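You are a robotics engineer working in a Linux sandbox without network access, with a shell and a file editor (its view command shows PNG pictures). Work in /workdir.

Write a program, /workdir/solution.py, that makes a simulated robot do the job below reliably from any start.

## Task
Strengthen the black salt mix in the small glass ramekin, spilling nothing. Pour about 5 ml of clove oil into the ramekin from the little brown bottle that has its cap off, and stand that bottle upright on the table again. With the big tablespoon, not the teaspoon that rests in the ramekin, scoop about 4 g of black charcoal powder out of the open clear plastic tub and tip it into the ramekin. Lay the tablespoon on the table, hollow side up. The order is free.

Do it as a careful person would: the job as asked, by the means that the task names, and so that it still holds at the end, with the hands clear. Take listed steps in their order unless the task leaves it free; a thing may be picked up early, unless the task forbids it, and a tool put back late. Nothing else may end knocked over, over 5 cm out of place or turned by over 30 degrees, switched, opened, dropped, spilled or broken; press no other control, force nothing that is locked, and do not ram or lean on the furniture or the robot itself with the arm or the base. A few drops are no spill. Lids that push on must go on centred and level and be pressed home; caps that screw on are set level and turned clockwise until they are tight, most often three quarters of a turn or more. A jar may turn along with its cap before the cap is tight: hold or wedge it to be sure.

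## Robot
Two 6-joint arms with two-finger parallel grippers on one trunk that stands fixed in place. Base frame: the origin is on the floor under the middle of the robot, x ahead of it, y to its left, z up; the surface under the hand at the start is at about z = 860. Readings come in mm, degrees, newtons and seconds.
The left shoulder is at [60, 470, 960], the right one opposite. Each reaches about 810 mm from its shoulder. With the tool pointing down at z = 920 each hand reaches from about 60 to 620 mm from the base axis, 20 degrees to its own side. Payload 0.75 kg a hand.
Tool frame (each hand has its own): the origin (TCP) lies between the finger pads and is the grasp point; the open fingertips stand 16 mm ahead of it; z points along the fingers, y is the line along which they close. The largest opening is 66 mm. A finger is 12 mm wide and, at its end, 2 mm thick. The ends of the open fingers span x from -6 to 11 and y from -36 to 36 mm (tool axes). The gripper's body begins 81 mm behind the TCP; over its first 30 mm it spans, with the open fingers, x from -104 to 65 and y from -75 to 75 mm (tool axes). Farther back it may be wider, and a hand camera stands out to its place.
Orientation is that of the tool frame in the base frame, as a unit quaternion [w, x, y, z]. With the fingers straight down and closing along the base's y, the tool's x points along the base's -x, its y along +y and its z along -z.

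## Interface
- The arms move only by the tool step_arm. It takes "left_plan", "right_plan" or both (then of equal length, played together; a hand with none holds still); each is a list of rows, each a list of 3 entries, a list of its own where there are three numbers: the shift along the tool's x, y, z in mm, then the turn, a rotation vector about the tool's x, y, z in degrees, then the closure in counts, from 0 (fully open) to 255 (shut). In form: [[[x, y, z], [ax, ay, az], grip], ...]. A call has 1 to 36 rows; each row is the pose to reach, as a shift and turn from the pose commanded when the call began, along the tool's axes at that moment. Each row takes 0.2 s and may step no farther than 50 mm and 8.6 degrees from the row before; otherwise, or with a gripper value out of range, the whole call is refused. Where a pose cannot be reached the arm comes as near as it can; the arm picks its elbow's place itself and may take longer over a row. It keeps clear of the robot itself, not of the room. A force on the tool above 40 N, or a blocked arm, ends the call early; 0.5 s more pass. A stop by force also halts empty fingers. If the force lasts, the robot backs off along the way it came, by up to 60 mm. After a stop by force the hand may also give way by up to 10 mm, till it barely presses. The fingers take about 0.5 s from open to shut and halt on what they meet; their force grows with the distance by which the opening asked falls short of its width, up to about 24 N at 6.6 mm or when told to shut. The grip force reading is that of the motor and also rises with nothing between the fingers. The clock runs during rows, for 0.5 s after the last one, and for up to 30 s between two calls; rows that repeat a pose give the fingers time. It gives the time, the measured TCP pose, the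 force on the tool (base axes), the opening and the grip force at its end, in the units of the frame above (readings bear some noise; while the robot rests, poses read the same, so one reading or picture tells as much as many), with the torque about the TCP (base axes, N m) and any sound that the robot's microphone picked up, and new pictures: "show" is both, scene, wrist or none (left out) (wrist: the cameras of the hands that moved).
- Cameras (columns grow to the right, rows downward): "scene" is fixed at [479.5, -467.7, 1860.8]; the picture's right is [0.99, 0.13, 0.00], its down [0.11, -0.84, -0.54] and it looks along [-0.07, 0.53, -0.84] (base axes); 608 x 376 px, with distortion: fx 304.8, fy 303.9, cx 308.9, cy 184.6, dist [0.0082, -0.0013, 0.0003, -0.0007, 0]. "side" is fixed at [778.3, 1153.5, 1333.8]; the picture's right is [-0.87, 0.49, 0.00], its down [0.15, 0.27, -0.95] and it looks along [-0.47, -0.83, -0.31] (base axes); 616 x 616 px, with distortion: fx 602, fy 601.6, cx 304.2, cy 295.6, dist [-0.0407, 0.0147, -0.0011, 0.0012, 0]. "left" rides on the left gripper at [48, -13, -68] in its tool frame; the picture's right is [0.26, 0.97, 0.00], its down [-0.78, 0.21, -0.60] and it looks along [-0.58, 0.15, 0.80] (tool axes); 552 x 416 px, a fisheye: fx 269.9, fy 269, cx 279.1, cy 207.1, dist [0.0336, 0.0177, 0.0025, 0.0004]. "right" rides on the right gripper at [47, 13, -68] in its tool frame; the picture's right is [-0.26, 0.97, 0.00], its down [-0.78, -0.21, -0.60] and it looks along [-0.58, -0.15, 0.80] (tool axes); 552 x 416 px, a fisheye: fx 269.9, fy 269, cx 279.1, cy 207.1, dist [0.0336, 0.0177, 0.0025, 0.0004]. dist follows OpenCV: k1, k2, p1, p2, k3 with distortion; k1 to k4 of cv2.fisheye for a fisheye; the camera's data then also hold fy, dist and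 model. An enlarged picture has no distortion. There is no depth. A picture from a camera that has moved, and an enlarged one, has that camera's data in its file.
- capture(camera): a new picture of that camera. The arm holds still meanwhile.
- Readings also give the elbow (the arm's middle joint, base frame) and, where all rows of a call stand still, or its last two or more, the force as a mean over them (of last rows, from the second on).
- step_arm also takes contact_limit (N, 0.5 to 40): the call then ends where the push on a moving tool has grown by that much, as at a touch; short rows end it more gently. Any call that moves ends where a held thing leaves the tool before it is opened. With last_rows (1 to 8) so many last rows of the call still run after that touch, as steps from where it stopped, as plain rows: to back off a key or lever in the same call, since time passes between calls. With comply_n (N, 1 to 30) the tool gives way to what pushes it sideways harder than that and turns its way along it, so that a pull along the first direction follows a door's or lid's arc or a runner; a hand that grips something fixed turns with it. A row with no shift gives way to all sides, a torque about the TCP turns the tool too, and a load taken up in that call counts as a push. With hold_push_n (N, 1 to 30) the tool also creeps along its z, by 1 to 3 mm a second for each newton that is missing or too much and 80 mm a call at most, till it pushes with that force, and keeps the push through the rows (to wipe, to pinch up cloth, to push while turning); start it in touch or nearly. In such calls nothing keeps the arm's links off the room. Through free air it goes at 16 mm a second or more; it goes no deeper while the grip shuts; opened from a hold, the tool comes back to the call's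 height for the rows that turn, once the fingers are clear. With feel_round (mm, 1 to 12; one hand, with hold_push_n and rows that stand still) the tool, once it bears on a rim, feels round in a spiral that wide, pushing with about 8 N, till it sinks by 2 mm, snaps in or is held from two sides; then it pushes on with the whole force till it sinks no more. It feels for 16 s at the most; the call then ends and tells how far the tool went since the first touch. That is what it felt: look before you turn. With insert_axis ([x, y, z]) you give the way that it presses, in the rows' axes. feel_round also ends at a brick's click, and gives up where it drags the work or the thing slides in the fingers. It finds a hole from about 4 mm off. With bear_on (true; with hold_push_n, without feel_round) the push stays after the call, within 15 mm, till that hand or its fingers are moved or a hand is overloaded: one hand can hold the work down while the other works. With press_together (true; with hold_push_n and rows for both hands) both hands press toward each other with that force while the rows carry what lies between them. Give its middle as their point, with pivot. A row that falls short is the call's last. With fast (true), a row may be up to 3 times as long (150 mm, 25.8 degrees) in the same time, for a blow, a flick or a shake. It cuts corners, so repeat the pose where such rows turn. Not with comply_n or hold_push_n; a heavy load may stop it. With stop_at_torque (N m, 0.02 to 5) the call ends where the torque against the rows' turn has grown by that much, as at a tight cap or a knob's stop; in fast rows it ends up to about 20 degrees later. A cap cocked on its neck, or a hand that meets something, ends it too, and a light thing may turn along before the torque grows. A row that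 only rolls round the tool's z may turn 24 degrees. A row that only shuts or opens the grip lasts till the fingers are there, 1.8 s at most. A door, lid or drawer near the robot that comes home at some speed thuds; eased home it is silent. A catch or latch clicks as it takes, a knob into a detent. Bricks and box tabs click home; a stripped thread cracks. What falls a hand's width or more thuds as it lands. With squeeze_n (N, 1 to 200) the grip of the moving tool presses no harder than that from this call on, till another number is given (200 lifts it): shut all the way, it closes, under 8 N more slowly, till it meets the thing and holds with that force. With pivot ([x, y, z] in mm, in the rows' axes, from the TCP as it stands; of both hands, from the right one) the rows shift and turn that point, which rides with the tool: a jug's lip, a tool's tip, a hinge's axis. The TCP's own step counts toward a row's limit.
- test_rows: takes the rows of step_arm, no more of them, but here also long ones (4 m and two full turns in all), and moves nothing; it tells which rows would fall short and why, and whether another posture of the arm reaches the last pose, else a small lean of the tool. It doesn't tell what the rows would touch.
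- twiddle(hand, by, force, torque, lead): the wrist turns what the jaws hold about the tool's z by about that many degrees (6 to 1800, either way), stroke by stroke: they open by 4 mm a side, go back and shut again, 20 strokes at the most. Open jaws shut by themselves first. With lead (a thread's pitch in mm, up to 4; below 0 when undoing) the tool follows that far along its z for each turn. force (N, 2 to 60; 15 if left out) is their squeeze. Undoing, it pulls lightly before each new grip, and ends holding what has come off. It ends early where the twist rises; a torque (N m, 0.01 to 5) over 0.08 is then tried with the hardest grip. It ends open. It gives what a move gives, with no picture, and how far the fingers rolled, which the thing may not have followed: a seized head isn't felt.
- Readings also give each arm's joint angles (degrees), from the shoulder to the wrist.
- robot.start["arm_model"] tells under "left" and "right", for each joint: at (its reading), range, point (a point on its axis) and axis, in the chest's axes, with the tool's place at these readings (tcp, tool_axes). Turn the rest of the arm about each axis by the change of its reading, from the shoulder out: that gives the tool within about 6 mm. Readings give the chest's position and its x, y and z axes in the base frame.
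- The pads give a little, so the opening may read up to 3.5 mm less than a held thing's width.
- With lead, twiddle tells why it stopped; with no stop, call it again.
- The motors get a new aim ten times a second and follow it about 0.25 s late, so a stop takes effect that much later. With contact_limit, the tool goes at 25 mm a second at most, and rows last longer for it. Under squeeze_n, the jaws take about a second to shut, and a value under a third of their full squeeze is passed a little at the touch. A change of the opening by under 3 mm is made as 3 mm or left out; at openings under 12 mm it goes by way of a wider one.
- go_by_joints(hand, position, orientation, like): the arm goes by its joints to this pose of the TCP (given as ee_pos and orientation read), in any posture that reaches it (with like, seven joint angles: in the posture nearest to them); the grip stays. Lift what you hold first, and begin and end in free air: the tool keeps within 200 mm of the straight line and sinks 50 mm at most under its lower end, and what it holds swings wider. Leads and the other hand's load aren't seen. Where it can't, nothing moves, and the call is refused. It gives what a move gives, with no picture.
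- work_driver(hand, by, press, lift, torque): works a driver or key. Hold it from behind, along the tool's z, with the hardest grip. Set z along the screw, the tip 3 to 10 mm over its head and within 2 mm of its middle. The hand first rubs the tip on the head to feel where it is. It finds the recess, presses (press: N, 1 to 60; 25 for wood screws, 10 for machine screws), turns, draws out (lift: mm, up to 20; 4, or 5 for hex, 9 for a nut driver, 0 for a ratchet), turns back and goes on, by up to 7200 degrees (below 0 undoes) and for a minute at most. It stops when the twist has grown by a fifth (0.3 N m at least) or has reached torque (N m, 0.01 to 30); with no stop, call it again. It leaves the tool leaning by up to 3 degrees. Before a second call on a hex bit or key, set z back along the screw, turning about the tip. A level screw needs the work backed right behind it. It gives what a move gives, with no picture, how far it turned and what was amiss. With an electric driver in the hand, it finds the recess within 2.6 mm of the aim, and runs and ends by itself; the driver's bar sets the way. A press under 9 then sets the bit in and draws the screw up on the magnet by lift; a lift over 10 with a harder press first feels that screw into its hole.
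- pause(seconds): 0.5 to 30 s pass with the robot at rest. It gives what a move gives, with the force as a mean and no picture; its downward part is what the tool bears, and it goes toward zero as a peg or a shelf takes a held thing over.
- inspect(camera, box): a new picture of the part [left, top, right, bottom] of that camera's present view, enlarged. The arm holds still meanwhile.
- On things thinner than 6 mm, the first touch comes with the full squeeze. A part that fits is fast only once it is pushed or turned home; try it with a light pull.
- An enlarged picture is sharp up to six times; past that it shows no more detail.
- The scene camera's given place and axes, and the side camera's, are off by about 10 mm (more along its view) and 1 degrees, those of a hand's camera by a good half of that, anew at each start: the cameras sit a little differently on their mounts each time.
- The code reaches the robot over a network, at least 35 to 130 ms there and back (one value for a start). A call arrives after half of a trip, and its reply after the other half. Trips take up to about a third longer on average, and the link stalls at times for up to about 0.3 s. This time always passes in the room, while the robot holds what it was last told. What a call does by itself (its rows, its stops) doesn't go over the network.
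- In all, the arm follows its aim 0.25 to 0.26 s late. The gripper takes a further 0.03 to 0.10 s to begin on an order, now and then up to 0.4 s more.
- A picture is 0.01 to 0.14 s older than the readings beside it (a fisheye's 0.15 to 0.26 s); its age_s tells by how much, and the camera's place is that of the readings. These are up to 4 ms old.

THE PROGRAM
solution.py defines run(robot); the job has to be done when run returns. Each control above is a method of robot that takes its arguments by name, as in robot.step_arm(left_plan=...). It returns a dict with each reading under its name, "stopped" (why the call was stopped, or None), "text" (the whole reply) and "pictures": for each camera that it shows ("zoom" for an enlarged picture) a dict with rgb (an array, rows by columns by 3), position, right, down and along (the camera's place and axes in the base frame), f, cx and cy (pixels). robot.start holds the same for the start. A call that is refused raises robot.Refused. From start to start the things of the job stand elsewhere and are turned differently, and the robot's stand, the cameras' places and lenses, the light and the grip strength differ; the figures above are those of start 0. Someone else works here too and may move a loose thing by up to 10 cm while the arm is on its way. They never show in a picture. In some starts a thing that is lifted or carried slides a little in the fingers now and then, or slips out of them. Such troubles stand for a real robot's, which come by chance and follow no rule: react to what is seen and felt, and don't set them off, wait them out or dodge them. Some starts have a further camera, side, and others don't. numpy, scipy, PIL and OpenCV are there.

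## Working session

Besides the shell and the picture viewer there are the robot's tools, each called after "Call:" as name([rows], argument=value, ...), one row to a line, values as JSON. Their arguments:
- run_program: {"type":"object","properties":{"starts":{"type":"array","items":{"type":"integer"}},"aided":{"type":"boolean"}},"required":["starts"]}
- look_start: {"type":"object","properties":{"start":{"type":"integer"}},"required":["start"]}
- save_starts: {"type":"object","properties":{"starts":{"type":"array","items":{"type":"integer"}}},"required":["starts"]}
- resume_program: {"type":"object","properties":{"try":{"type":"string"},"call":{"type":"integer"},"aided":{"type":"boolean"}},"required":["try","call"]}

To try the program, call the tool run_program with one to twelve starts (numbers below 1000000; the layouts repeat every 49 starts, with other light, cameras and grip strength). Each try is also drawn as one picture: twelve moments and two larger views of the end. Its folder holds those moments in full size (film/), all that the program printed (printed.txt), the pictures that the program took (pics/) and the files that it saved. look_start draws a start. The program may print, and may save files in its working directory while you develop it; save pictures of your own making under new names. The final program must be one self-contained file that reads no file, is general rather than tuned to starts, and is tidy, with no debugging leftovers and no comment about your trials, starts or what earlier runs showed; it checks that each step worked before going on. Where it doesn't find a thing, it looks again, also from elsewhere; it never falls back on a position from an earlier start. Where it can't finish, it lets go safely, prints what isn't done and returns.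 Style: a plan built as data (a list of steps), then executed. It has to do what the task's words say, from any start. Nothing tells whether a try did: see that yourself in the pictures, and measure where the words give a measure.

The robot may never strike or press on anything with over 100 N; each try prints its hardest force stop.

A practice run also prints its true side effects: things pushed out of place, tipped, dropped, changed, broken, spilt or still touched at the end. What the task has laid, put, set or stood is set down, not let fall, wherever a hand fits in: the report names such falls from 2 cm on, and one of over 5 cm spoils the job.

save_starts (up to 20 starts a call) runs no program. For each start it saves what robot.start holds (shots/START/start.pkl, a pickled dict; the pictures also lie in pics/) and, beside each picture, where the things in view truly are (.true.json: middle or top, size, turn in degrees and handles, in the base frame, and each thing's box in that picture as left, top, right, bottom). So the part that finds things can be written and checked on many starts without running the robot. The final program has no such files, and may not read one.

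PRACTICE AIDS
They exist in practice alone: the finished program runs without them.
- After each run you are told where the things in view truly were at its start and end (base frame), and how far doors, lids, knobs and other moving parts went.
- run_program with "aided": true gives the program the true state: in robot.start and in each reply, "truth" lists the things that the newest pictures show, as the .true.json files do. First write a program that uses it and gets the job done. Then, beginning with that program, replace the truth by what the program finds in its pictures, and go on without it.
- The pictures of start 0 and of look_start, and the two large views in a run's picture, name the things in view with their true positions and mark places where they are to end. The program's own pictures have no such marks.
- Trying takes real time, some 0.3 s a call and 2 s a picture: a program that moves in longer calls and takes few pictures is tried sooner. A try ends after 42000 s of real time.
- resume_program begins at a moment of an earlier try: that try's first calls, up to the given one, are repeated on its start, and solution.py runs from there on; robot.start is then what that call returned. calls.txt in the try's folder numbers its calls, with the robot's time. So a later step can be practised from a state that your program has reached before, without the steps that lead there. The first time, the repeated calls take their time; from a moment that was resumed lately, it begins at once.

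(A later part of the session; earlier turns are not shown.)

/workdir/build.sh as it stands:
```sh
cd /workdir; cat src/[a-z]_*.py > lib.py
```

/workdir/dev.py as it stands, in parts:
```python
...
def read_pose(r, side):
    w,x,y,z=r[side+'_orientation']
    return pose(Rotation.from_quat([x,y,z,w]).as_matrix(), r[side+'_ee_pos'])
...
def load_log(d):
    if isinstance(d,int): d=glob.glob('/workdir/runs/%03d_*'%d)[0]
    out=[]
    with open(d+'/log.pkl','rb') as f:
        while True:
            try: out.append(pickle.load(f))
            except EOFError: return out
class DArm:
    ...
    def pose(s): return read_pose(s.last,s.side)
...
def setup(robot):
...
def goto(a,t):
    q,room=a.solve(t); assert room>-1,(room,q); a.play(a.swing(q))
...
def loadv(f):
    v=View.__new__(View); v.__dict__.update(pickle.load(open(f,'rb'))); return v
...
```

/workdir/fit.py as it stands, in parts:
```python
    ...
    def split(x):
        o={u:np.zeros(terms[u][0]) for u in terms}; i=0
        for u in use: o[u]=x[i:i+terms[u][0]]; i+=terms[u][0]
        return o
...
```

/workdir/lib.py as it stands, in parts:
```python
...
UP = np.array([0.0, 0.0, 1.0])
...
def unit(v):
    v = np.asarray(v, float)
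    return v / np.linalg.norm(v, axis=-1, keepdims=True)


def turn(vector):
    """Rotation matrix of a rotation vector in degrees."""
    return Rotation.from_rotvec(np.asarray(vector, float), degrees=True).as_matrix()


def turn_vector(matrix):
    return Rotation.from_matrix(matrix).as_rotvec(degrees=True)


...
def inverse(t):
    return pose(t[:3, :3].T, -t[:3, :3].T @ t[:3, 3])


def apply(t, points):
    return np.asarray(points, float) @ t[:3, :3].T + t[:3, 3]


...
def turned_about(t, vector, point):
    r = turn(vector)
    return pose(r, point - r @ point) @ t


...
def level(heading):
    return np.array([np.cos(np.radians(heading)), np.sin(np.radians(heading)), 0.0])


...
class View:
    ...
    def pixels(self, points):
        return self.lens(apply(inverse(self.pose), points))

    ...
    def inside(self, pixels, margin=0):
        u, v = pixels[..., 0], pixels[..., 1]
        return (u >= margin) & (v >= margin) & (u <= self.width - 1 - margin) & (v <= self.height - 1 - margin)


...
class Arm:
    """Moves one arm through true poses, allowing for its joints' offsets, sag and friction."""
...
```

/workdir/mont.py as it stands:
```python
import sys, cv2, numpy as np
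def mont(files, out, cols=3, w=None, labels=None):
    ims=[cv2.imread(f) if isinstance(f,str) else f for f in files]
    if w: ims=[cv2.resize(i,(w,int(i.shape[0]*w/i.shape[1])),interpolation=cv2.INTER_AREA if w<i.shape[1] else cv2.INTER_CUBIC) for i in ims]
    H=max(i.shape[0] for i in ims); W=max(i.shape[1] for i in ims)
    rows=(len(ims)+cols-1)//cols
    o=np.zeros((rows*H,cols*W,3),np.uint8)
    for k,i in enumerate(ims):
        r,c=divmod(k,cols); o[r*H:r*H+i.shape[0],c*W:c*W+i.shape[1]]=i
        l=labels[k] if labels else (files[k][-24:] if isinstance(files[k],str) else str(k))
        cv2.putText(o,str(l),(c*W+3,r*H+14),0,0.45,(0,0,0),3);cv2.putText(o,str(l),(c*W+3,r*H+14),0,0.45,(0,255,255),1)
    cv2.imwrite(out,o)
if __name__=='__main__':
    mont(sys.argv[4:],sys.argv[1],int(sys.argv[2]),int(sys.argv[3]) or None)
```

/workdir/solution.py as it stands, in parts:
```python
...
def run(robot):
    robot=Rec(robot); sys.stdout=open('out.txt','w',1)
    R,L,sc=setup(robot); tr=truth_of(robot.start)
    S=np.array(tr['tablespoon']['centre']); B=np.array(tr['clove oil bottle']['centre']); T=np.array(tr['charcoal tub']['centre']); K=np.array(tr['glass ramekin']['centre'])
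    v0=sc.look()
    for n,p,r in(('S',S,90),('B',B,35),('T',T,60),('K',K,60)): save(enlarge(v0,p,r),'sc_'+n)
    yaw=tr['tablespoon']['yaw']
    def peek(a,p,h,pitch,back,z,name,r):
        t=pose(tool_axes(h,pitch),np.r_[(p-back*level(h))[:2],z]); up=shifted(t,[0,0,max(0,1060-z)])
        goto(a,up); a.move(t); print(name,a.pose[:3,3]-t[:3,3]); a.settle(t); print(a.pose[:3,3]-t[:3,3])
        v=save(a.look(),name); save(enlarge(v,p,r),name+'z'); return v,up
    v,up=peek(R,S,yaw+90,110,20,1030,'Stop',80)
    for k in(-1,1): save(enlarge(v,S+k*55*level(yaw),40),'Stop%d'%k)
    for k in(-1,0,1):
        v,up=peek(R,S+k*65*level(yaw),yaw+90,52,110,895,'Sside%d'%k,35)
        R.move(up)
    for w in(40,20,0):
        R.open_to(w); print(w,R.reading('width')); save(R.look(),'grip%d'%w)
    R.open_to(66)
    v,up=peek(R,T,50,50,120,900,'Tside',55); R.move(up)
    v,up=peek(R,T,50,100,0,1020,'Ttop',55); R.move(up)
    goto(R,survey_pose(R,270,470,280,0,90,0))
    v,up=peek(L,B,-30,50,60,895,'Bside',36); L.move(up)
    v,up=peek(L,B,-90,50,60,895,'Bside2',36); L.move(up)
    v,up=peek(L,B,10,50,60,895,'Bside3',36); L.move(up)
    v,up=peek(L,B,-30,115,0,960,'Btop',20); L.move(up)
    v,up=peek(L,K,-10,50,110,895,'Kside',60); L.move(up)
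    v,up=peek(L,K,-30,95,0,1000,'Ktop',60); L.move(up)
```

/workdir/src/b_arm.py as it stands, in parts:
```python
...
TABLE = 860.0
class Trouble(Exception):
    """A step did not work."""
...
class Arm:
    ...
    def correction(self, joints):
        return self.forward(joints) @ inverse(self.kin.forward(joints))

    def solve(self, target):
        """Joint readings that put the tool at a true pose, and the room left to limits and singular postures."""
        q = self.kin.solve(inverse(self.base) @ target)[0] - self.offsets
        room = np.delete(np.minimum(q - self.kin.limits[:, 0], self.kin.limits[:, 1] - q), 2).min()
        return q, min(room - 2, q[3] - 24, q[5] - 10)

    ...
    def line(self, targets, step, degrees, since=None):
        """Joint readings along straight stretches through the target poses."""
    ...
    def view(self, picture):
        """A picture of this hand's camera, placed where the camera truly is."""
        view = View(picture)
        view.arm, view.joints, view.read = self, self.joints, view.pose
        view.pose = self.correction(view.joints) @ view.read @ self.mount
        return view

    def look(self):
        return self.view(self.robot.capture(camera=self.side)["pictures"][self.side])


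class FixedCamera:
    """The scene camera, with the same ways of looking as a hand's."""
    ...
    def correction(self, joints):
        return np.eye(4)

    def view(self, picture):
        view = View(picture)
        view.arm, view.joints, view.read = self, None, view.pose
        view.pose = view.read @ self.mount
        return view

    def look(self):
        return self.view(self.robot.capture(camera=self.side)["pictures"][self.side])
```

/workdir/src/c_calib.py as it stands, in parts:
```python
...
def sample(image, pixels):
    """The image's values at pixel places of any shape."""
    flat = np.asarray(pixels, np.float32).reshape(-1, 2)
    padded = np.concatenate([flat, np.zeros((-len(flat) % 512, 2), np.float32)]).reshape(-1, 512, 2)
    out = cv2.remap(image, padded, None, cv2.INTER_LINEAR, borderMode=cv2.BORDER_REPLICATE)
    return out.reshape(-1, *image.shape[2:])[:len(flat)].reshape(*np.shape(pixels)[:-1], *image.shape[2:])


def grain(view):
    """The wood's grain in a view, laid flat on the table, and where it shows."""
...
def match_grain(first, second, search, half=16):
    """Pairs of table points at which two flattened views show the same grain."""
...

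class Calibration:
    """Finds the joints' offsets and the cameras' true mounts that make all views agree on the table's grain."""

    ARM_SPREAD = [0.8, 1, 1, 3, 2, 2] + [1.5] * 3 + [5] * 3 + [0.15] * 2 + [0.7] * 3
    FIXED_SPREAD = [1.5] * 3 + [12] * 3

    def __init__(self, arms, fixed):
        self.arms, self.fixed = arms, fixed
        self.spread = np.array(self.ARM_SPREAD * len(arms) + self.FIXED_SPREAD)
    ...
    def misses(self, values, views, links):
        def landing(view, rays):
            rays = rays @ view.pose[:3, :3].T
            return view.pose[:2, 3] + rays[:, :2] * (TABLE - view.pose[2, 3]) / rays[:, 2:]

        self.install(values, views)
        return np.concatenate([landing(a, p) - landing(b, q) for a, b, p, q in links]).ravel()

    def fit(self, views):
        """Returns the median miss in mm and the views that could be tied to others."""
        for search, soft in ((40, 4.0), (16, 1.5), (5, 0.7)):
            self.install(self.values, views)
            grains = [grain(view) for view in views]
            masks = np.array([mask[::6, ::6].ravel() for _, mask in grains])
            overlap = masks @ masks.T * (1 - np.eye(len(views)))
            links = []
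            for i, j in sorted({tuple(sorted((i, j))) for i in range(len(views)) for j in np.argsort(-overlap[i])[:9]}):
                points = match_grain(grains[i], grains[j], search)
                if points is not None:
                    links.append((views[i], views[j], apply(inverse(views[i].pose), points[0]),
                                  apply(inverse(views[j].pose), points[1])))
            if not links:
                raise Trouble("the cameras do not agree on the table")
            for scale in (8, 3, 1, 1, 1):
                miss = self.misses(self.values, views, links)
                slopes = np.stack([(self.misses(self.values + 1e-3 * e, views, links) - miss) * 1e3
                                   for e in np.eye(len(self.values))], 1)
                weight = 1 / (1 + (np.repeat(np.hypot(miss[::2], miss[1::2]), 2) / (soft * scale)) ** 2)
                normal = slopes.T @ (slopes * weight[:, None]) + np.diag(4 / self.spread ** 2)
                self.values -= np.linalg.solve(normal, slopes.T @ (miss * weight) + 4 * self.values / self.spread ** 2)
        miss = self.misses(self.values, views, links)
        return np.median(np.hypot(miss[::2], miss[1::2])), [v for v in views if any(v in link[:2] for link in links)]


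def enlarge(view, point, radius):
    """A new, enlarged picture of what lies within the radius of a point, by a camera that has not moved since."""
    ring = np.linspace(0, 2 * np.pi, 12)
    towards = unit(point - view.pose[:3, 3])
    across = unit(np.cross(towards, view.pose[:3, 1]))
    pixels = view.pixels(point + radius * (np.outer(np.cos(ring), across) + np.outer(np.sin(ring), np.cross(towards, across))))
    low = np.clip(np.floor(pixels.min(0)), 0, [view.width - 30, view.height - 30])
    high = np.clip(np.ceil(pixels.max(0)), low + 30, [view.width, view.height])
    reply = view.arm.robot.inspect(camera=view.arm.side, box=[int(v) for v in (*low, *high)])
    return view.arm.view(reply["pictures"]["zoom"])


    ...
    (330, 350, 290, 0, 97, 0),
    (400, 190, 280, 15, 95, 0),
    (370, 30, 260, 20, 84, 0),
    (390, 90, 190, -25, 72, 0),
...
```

```bash
cd /workdir && export OMP_NUM_THREADS=1; sed -i 's/ARM_SPREAD = .*/ARM_SPREAD = [0.7, 0.4, 0.4, 3, 1.5, 2] + [1.5] * 3 + [7] * 3 + [0.4] * 2 + [0.7] * 3/; s/^        miss = self.misses(self.values, views, links)$/        self.links = links\n&/' src/c_calib.py; sh build.sh; cat > caltest.py <<'E'
from dev import *
class Fake:
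    def __init__(s,st): s.start=st
L=load_log(int(sys.argv[1])); rb=Fake(L[0][2]); A={s:Arm(rb,s) for s in('right','left')}; sc=FixedCamera(rb,'scene'); V=[]
for n,k,r in L[1:]:
    if n=='step_arm':
        for a in A.values(): a.reply=r
    if n=='capture' and k['camera']!='scene':
        a=A[k['camera']]; V.append(a.view(r['pictures'][k['camera']])); m=inverse(a.read_pose())@V[-1].read; V[-1].m=m[:3,3]
    if n=='inspect' and len(V)<2: V.append(sc.view(r['pictures']['zoom'])); V[-1].m=0
    if len(V)==18: break
for sel in (V,V[2:]):
    c=Calibration(list(A.values()),sc); print(c.fit(sel)[0]); print(c.values[:17]); print(c.values[17:34]); print(c.values[34:])
    print([(round(float(np.median(np.abs(c.misses(c.values,sel,[l for l in c.links if v in l[:2]])))),2)) for v in sel])
print(np.array([v.m for v in V[2:]]).T)
E
python3 caltest.py 6
```

```text
1.097713084383649
[ 0.21 -0.27  0.23  1.44 -1.07 -1.72 -0.57 -0.13  0.58 -3.11 -4.88 -9.82  0.13  0.12  0.02 -1.82 -0.6 ]
[ 1.23  0.81 -1.25 -3.87  2.58 -2.97 -0.02  0.16 -0.21 -5.99  4.45 15.94  1.   -0.69 -0.03  1.76 -1.63]
[-0.31 -0.76 -1.48  8.47 -3.7  -0.28]
[0.27, 0.45, 0.21, 0.3, 0.51, 0.66, 0.53, 0.35, 0.3, 0.31, 0.81, 2.64, 1.97, 2.84, 3.95, 1.92, 1.18, 0.89]
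1.2922218999292707
[ 0.16 -0.13  0.2   1.43 -1.05 -1.64 -0.55 -0.1   0.54 -3.12 -4.74 -9.79  0.16  0.04  0.07 -1.19 -0.56]
[ 1.28  1.16 -0.88 -3.97  2.1  -2.85 -0.13 -0.03  0.03 -5.61  3.68 16.39  0.8  -0.99 -0.07  1.18 -0.27]
[0. 0. 0. 0. 0. 0.]
[0.28, 0.39, 0.54, 0.62, 0.55, 0.39, 0.34, 0.33, 0.88, 1.72, 3.53, 2.07, 2.66, 1.41, 0.91, 0.62]
[[ 47.54  47.51  47.5   47.58  47.44  47.4   47.73  47.53  46.66  47.02  46.68  46.96  47.61  47.72  47.28  47.86]
 [ 12.4   12.42  12.52  12.53  12.9   12.92  12.57  12.43 -12.69 -12.56 -13.04 -12.85 -11.96 -12.19 -12.81 -12.44]
 [-68.07 -68.22 -68.08 -67.98 -68.59 -68.19 -68.48 -68.16 -67.72 -67.55 -66.21 -67.58 -67.77 -67.75 -67.33 -67.36]]
```

```bash
cd /workdir && export OMP_NUM_THREADS=1; sed -i 's/for sel in (V,V\[2:\])/for sel in (V[:12]+V[13:],V[:11]+V[13:],V[:11]+V[14:],V[:10]+V[15:])/; /^print(np.array/d; s/ print(c.values\[:17\]);//; s/; print(c.values\[34:\])//' caltest.py; python3 caltest.py 6; python3 - <<'E'
from dev import *
for n,k,r in load_log(6)[20:44]:
    if n=='step_arm': print(list(k),len(list(k.values())[0]),r['time'],r['left_joint angles'],[l for l in r['text'].split('\n') if not l.startswith(('left_','right_','chest','time','left j'))])
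E
```

```text
0.5692381634758453
[ 0.92  0.15  0.23 -4.26  1.24 -2.12 -0.29 -0.69  0.88 -4.8   2.15 17.08  0.62 -0.33  0.   -1.19  1.56]
[0.21, 0.28, 0.21, 0.29, 0.32, 0.52, 0.32, 0.37, 0.28, 0.28, 0.28, 0.56, 0.33, 0.42, 0.48, 0.32, 0.28]
0.5134544637464249
[ 0.91  0.16  0.28 -4.28  1.18 -1.51 -0.35 -1.04  1.39 -4.56  1.98 16.8   0.6  -0.31  0.01 -1.29  1.7 ]
[0.2, 0.23, 0.19, 0.27, 0.31, 0.52, 0.31, 0.37, 0.27, 0.26, 0.22, 0.32, 0.36, 0.36, 0.34, 0.24]
0.4997322869916633
[ 0.94  0.35  0.36 -4.36  1.13 -2.03 -0.35 -0.78  0.93 -4.5   1.88 17.11  0.41 -0.51  0.01 -1.21  1.87]
[0.2, 0.22, 0.19, 0.26, 0.31, 0.54, 0.28, 0.36, 0.27, 0.26, 0.22, 0.31, 0.32, 0.29, 0.23]
0.45806658745889267
[ 1.15  0.25  0.24 -4.55  1.38 -1.62 -0.42 -0.86  0.93 -4.38  2.21 16.91  0.4  -0.55 -0.   -0.59  0.21]
[0.19, 0.18, 0.19, 0.25, 0.33, 0.54, 0.28, 0.34, 0.24, 0.28, 0.22, 0.2, 0.18]
['right_plan'] 36 35.3 [0.3, -26.5, 0.0, 100.3, -0.3, 106.4, 0.1] ["right joints allow a turn about the tool's z of: [300.0, -40.0]"]
['right_plan'] 23 40.6 [0.3, -26.5, 0.0, 100.3, -0.3, 106.4, 0.1] ["right joints allow a turn about the tool's z of: [170.0, -170.0]"]
['left_plan'] 5 42.2 [22.6, -5.5, 0.0, 79.9, 2.6, 112.3, 23.5] []
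['left_plan'] 6 44.2 [38.5, 27.1, 0.0, 35.7, 2.2, 122.1, 25.0] []
['left_plan'] 5 45.9 [55.9, 42.1, 0.0, 17.8, -4.2, 116.1, 33.8] []
['left_plan'] 8 48.3 [56.0, 28.2, 0.0, 54.0, -17.8, 95.1, 78.6] []
['left_plan'] 17 52.5 [33.9, 35.4, 0.0, 40.6, 20.1, 94.2, -47.6] []
['left_plan'] 7 54.7 [15.6, 31.9, 0.0, 42.4, 14.2, 107.5, -95.3] []
['left_plan'] 30 61.5 [36.9, -2.4, 0.0, 104.7, -2.3, 35.9, 128.4] []
['left_plan'] 36 69.4 [36.1, -3.3, 0.0, 101.4, -0.8, 50.1, -128.0] []
['left_plan'] 23 74.8 [0.5, -26.3, 0.0, 99.7, 0.0, 106.2, 0.1] []
```

```bash
cd /workdir && export OMP_NUM_THREADS=1; python3 - <<'E'
s=open('src/c_calib.py').read()
a=s.index('class Calibration'); b=s.index('def enlarge')
s=s[:a]+'''def nudge(values):
    return pose(turn(values[:3]), values[3:6])


def landing(camera, rays):
    """Where rays given in a camera's axes meet the table."""
    rays = rays @ camera[:3, :3].T
    return (camera[:2, 3] + rays[:, :2] * (TABLE - camera[2, 3]) / rays[:, 2:]).ravel()


class Calibration:
    """Finds the joints' offsets and the cameras' true mounts that make all views agree on the table's grain."""

    ARM_SPREAD = [0.7, 0.4, 0.4, 3, 1.5, 2] + [1, 1, 1, 5, 5, 9] + [0.4, 0.4, 0.7, 0.7, 0.7]
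    FIXED_SPREAD = [1.5, 1.5, 1.5, 10, 10, 18]
    VIEW_SPREAD = np.array([0.04, 0.04, 0.04, 0.25, 0.25, 0.25])

    def __init__(self, arms, fixed):
        self.arms, self.fixed = arms, fixed
        self.spread = np.array(self.ARM_SPREAD * len(arms) + self.FIXED_SPREAD)
        self.values = np.zeros(len(self.spread))

    def install(self, values, views=()):
        """Sets the arms and cameras by these values and returns the poses that they give to the views."""
        parts = np.split(values, len(self.ARM_SPREAD) * np.arange(1, len(self.arms) + 1))
        for arm, p in zip(self.arms, parts):
            arm.offsets = np.insert(p[:6], 2, 0.0)
            arm.mount = nudge(p[6:12])
            arm.base = turned_about(pose(None, p[14:17]), [p[12], p[13], 0], arm.kin.shoulder)
        self.fixed.mount = nudge(parts[-1])
        return [view.arm.correction(view.joints) @ view.read @ view.arm.mount for view in views]

    @staticmethod
    def link(views, search):
        grains = [grain(view) for view in views]
        masks = np.array([mask[::6, ::6].ravel() for _, mask in grains])
        overlap = masks @ masks.T * (1 - np.eye(len(views)))
        links = []
        for pair in sorted({tuple(sorted((i, j))) for i in range(len(views)) for j in np.argsort(-overlap[i])[:9] if i != j}):
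            points = match_grain(grains[pair[0]], grains[pair[1]], search)
            if points is not None:
                links.append([(i, apply(inverse(views[i].pose), p)) for i, p in zip(pair, points)])
        return links

    def improve(self, views, links, slack, soft):
        """One robust Gauss-Newton step on the values and on each view's own slack."""
        count, misses = len(views), []
        normal, pull = np.zeros((6 * count, 6 * count)), np.zeros(6 * count)
        probes = [nudge(1e-3 * e) for e in np.eye(6)]
        for ends in links:
            spots = [landing(views[i].pose, rays) for i, rays in ends]
            slopes = np.stack([sign * (landing(views[i].pose @ probe, rays) - spot) * 1e3
                               for (i, rays), spot, sign in zip(ends, spots, (1, -1)) for probe in probes], 1)
            miss = spots[0] - spots[1]
            misses.append(np.hypot(miss[::2], miss[1::2]))
            weight = 1 / (1 + (np.repeat(misses[-1], 2) / soft) ** 2)
            columns = np.concatenate([6 * i + np.arange(6) for i, _ in ends])
            normal[np.ix_(columns, columns)] += slopes.T @ (slopes * weight[:, None])
            pull[columns] += slopes.T @ (miss * weight)
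        backs = np.array([inverse(t) for t in self.install(self.values, views)])
        moves = [backs @ self.install(self.values + 1e-3 * e, views) for e in np.eye(len(self.values))]
        chain = np.column_stack([np.c_[turn_vector(m[:, :3, :3]), m[:, :3, 3]].ravel() * 1e3 for m in moves] + [np.eye(6 * count)])
        stray = np.mean((slack / self.VIEW_SPREAD) ** 2, 1, keepdims=True)
        prior = np.r_[1 / self.spread ** 2, (1 / self.VIEW_SPREAD ** 2 / (1 + stray / 3)).ravel()]
        step = np.linalg.solve(chain.T @ normal @ chain + np.diag(prior), chain.T @ pull + prior * np.r_[self.values, slack.ravel()])
        self.values -= step[:len(self.values)]
        slack -= step[len(self.values):].reshape(-1, 6)
        for view, t, own in zip(views, self.install(self.values, views), slack):
            view.pose = t @ nudge(own)
        return np.median(np.concatenate(misses))

    def fit(self, views):
        """Returns the median miss in mm and the views that fit the others."""
        slack = np.zeros((len(views), 6))
        for search, soft in ((40, 4.0), (16, 1.5), (5, 0.7)):
            links = self.link(views, search)
            if not links:
                raise Trouble("the cameras do not agree on the table")
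            for scale in (8, 3, 1, 1, 1, 1):
                miss = self.improve(views, links, slack, soft * scale)
        tied = {i for ends in links for i, _ in ends}
        self.slack = slack
        return miss, [v for i, v in enumerate(views) if i in tied and np.abs(slack[i] / self.VIEW_SPREAD).max() < 10]


'''+s[b:]
s=s.replace("(400, 190, 280, 15, 95, 0)","(390, 200, 280, 15, 91, 0)").replace("(370, 30, 260, 20, 84, 0)","(380, 60, 250, 30, 78, 0)")
open('src/c_calib.py','w').write(s)
s=open('caltest.py').read(); s=s[:s.index('for sel')]+'''import time;t=time.time()
c=Calibration(list(A.values()),sc); m,u=c.fit(V); print(m,len(u),time.time()-t); print(c.values[:17]); print(c.values[17:34]); print(c.values[34:]); print(np.abs(c.slack/c.VIEW_SPREAD).max(1))
'''
open('caltest.py','w').write(s)
s=open('solution.py').read()
s=s.replace("yaw+90,110,20,1030","yaw+90,95,60,1010").replace("T,50,100,0,1020","T,50,90,50,1010").replace("B,-30,115,0,960","B,-30,105,10,950").replace("K,-30,95,0,1000","K,-30,90,50,990")
s=s.replace("        goto(a,up);","        if min(a.solve(up)[1],a.solve(t)[1])<0: print('skip',name); return a.look(),a.pose\n        goto(a,up);")
open('solution.py','w').write(s)
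E
sh build.sh; python3 caltest.py 6
```

```text
0.25906437978651087 17 10.696812868118286
[-0.02 -0.18  0.28  1.41 -1.15 -1.12 -0.61  0.29  0.1  -4.03 -5.18 -9.71  0.2   0.11  0.01  1.2  -0.13]
[ 0.94  0.13  0.1  -4.42  1.3  -2.6  -0.34 -0.48  0.52 -4.61  2.33 16.39  0.55 -0.13  0.   -1.22  1.39]
[-0.2  -0.61 -1.28  7.67  0.21 -0.51]
[ 0.32  0.32  0.54  1.    1.58  1.73  0.81  1.17  0.49  0.81  0.83  1.84 17.17  3.12  2.02  2.01  1.52  0.87]
```

Call:
run_program(starts=[14], aided=true)

```text
start 14: the program ran to its end; ended at 186 s after 130 calls; force stops 0; side effects: none; picture: runs/007_start14/film.png
truly, at the start (base frame, mm): clove oil bottle middle [455.0, 245.0, 890.0], turned -93.0 degrees; glass ramekin middle [500.0, 93.0, 879.0], turned -90.0 degrees; oak table top [712.0, -236.0, 860.0], turned -89.0 degrees; tablespoon middle [559.0, -223.0, 869.0], turned -118.0 degrees; charcoal tub middle [441.0, -61.0, 902.0], turned 178.0 degrees; teaspoon middle [512.0, 129.0, 897.0], turned -106.0 degrees
truly, at the end (base frame, mm): clove oil bottle middle [455.0, 245.0, 890.0], turned -93.0 degrees; glass ramekin middle [500.0, 93.0, 879.0], turned -90.0 degrees; oak table top [712.0, -236.0, 860.0], turned -89.0 degrees; tablespoon middle [559.0, -223.0, 869.0], turned -118.0 degrees; charcoal tub middle [439.0, -59.0, 902.0], turned 179.0 degrees; teaspoon middle [512.0, 129.0, 897.0], turned -106.0 degrees
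truly, parts that move: cauldron handle turns from 0 (shut) to 207 (open) degrees: -0 at the start, -0 to -0 on the way, -0 at the end
```

```bash
cd /workdir && d=$(ls -d runs/* | tail -1); tail -n +17 $d/out.txt; cd $d; rm /workdir/v/a.jpg; python3 /workdir/mont.py /workdir/v/a.jpg 3 0 Stopz.png Stop1.png Stop-1.png Sside1z.png Sside0z.png Sside-1z.png Bsidez.png Bside2z.png Bside3z.png Btopz.png Tsidez.png Ttopz.png
```

```text
cal 0.28570576247788715 17 10.616036653518677 [-0.04 -0.15  0.22  1.45 -1.08 -1.04 -0.62  0.31  0.08 -4.11 -5.05 -9.68  0.19  0.06  0.01  1.06 -0.57  0.98  0.1  -0.19 -4.49  1.52 -2.48 -0.35 -0.57  0.62 -4.51  2.45 15.97  0.58  0.02 -0.01 -1.1
  0.37 -0.18 -0.58 -1.25  7.22  0.46 -0.42]
skip Stop
Sside-1 [ 7.11  1.85 25.03]
[ 3.94  2.56 18.24]
Sside0 [ 2.11  1.64 17.24]
[ 1.29  1.04 14.84]
Sside1 [ -3.57  -5.92 -10.14]
[ 0.57 -2.35 -2.34]
40 40.0
20 20.2
0 0.0
Tside [ 0.34 -1.77 -3.28]
[ 0.96 -1.46 -2.18]
Ttop [-0.58  0.29  0.87]
[ 0.02 -0.01 -0.23]
skip Bside
Bside2 [0.9  0.73 1.5 ]
[0.91 0.05 0.2 ]
Bside3 [-1.38  0.98 -1.99]
[-0.01  0.21  0.07]
Btop [-0.08 -0.89 -0.81]
[ 0.09 -0.5  -0.73]
Kside [-1.73 -0.73 -1.59]
[0.83 0.48 0.44]
skip Ktop[ WARN:0@0.009] global loadsave.cpp:275 findDecoder imread_('Stopz.png'): can't open/read file: check file path/integrity
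[ WARN:0@0.042] global loadsave.cpp:275 findDecoder imread_('Bsidez.png'): can't open/read file: check file path/integrity
Traceback (most recent call last):
  File "/workdir/mont.py", line 14, in <module>
    mont(sys.argv[4:],sys.argv[1],int(sys.argv[2]),int(sys.argv[3]) or None)
    ~~~~^^^^^^^^^^^^^^^^^^^^^^^^^^^^^^^^^^^^^^^^^^^^^^^^^^^^^^^^^^^^^^^^^^^^
  File "/workdir/mont.py", line 5, in mont
    H=max(i.shape[0] for i in ims); W=max(i.shape[1] for i in ims)
  File "/workdir/mont.py", line 5, in <genexpr>
    H=max(i.shape[0] for i in ims); W=max(i.shape[1] for i in ims)
          ^^^^^^^
AttributeError: 'NoneType' object has no attribute 'shape'
```

```bash
cd /workdir && python3 - <<'E'
from dev import *
for i,(n,k,r) in enumerate(load_log(7)):
    if n=='step_arm' and 44<i<72: print(i,len(list(k.values())[0]),r['time'],r['right_ee_pos'],r['right_joint angles'],r['right_wrist_force'],[l for l in r['text'].split('\n') if not l.startswith(('left_','right_','chest','time','right j'))])
E
cd runs/007*; python3 /workdir/mont.py /workdir/v/a.jpg 3 0 Sside1z.png Sside0z.png Sside-1z.png Sside0.png Bside2z.png Bside3z.png Btopz.png grip0.png Ttopz.png
```

```text
48 14 89.5 [493.0, -120.6, 1060.3] [51.8, 38.0, 0.0, 41.2, -38.7, 93.9, 76.1] [-14.6, -19.1, -8.4] []
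49 7 91.5 [501.5, -117.3, 922.7] [51.8, 39.1, 0.0, 66.9, -43.2, 70.5, 96.8] [6.2, 5.4, 18.6] []
50 2 92.6 [501.0, -116.3, 916.9] [51.8, 39.4, 0.0, 67.2, -43.0, 69.9, 96.8] [9.1, 9.8, 20.5] []
51 2 93.6 [498.7, -117.0, 916.4] [52.0, 39.4, 0.0, 67.3, -42.9, 70.4, 96.8] [4.2, 2.9, 19.0] []
52 2 94.6 [498.4, -117.1, 916.2] [52.0, 39.4, 0.0, 67.3, -42.9, 70.5, 96.8] [10.4, 12.0, 23.7] []
53 2 95.6 [498.4, -116.6, 915.9] [52.0, 39.4, 0.0, 67.4, -42.8, 70.3, 96.8] [8.4, 8.5, 24.1] []
56 7 97.9 [490.4, -116.4, 1048.4] [52.2, 38.5, 0.0, 42.4, -38.3, 93.4, 76.1] [-16.3, -21.8, -7.6] []
57 3 99.1 [463.8, -179.1, 1056.6] [50.2, 21.4, 0.0, 69.6, -38.6, 84.4, 81.7] [13.1, 16.9, 5.0] []
58 8 101.3 [466.5, -174.4, 915.2] [50.6, 27.1, 0.0, 89.1, -45.6, 62.6, 102.8] [0.8, -1.3, 24.7] []
59 2 102.3 [466.0, -173.8, 913.3] [50.6, 27.2, 0.0, 89.3, -45.4, 62.2, 102.9] [-2.0, -4.1, 24.5] []
60 2 103.3 [465.7, -174.5, 913.2] [50.6, 27.2, 0.0, 89.3, -45.4, 62.4, 102.9] [2.6, 0.0, 25.3] []
61 2 104.4 [465.7, -174.7, 913.0] [50.6, 27.2, 0.0, 89.3, -45.4, 62.5, 102.9] [3.4, -0.4, 23.9] []
62 2 105.4 [465.7, -175.0, 912.8] [50.6, 27.2, 0.0, 89.4, -45.5, 62.5, 103.0] [3.5, 0.0, 26.0] []
65 7 107.7 [460.6, -174.4, 1062.2] [50.7, 20.6, 0.0, 69.7, -38.2, 83.7, 81.5] [1.6, 0.2, -7.4] []
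66 2 108.7 [432.1, -234.0, 1056.8] [48.7, 8.2, 0.0, 88.8, -39.4, 77.9, 84.2] [9.9, 12.7, 3.5] []
67 8 110.9 [430.7, -239.0, 888.1] [48.5, 19.8, 0.0, 106.8, -47.8, 57.1, 105.2] [2.5, 1.8, 5.6] []
68 2 111.9 [434.5, -230.2, 900.2] [48.9, 18.7, 0.0, 106.1, -48.5, 56.5, 105.7] [1.0, 0.6, -7.2] []
69 2 112.9 [432.1, -235.2, 891.5] [48.7, 19.5, 0.0, 106.8, -48.6, 56.4, 105.2] [0.9, 2.5, 5.1] []
70 2 113.9 [433.5, -232.5, 897.7] [48.6, 18.7, 0.0, 106.4, -48.0, 56.1, 106.0] [0.4, 2.1, -7.0] []
71 2 114.9 [434.8, -235.4, 895.9] [48.5, 19.2, 0.0, 106.4, -48.7, 56.7, 105.5] [-7.7, -7.4, 2.3] []
```

View /workdir/v/a.jpg

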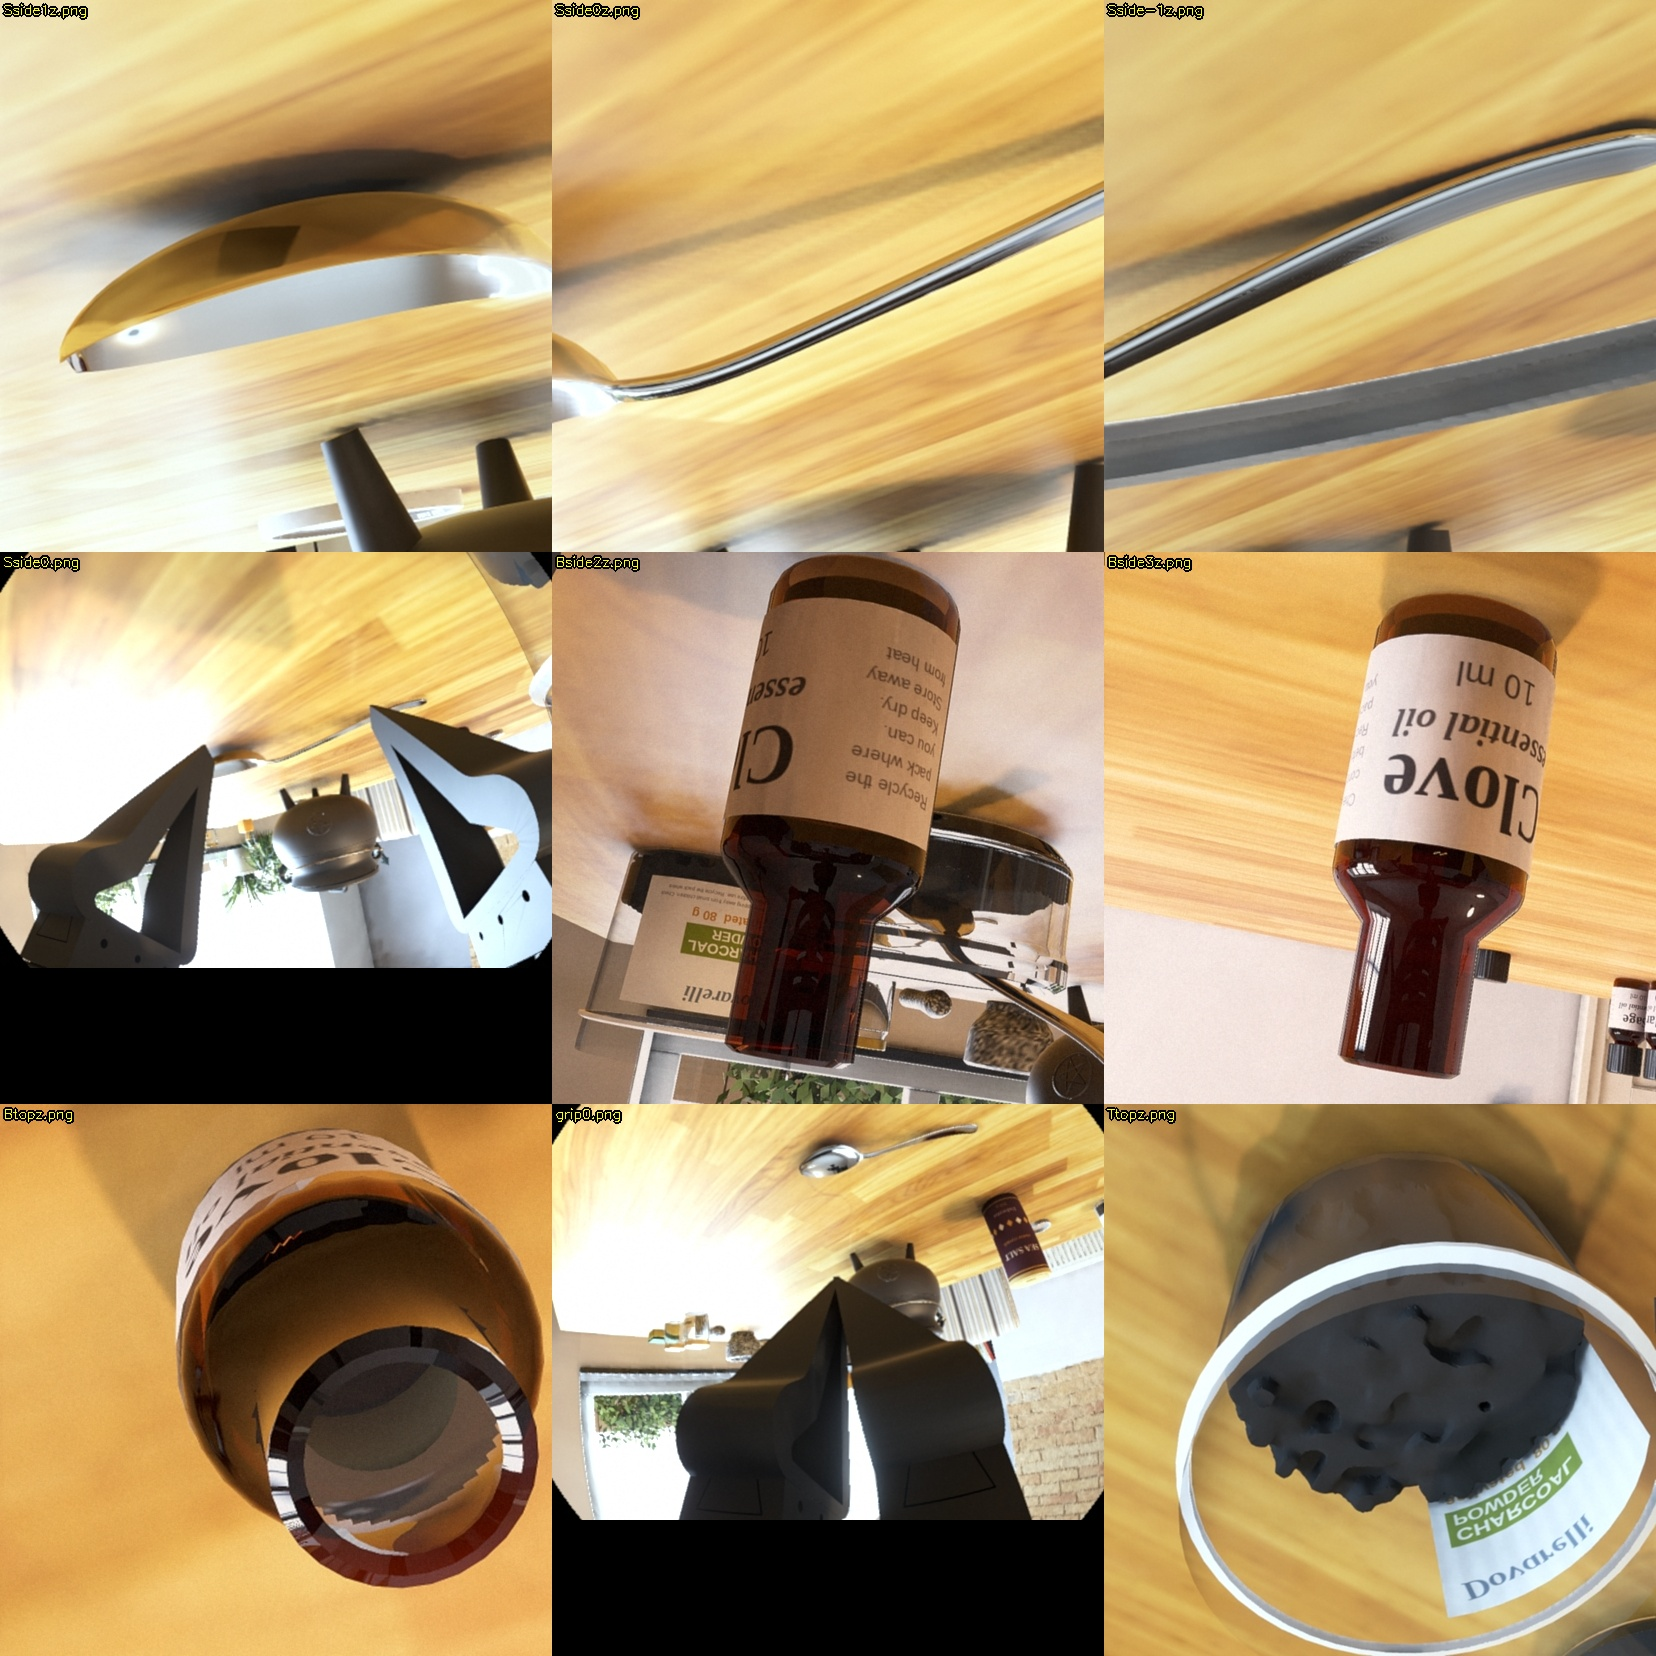

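```bash
cd /workdir && cat >> dev.py <<'E'
def plane(v,o,a,b,ra,rb,px=6,gamma=1.0,grid=10):
    A,B=np.meshgrid(np.arange(ra[0],ra[1],1/px),np.arange(rb[1],rb[0],-1/px))
    P=np.asarray(o,float)+A[...,None]*a+B[...,None]*b; uv=v.pixels(P)
    im=(255*(sample(v.rgb,uv)/255.)**gamma).astype(np.uint8)[...,::-1].copy(); im[~v.inside(uv)]=0
    o2=im.copy()
    for x in range(int(np.ceil(ra[0]/grid))*grid,int(ra[1]),grid):
        u=int((x-ra[0])*px); cv2.line(o2,(u,0),(u,9999),(255,255,0),1); cv2.putText(im,str(x),(u+1,im.shape[0]-3),0,0.35,(255,0,0),1)
    for y in range(int(np.ceil(rb[0]/grid))*grid,int(rb[1]),grid):
        w=int((rb[1]-y)*px); cv2.line(o2,(0,w),(9999,w),(255,255,0),1); cv2.putText(im,str(y),(1,w-2),0,0.35,(255,0,0),1)
    return cv2.addWeighted(im,0.7,o2,0.3,0)
def facing(v,p):
    d=np.asarray(p)-v.pose[:3,3]; return unit(np.cross(d,UP))
E
python3 - <<'E'
from dev import *
d=glob.glob('runs/007*')[0]+'/'; g=lambda n:loadv(d+n+'.view')
S=np.array([559,-223,860.]); u=level(-118); w=level(-28)
rows=[np.hstack([plane(g('Sside-1z'),S,u,UP,(-105,-35),(-5,25),8),plane(g('Sside0z'),S,u,UP,(-35,30),(-5,25),8),plane(g('Sside1z'),S,u,UP,(30,105),(-5,25),8)]),
 plane(g('sc_S'),S+[0,0,14],u,w,(-105,105),(-26,26),8)]
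B=np.array([455,245,860.]); T=np.array([439,-59,860.]); K=np.array([500,93,860.])
r=np.hstack([plane(g('Bside2z'),B,facing(g('Bside2z'),B),UP,(-20,20),(-5,65),8,0.5),plane(g('Bside3z'),B,facing(g('Bside3z'),B),UP,(-20,20),(-5,65),8,0.5),plane(g('Tsidez'),T,facing(g('Tsidez'),T),UP,(-52,52),(-12,100),5,.7),plane(g('Ksidez'),K,facing(g('Ksidez'),K),UP,(-52,52),(-12,100),5,.7)])
cv2.imwrite('v/a.jpg',np.vstack(rows+[r]))
E
```

```text
(no output)
```

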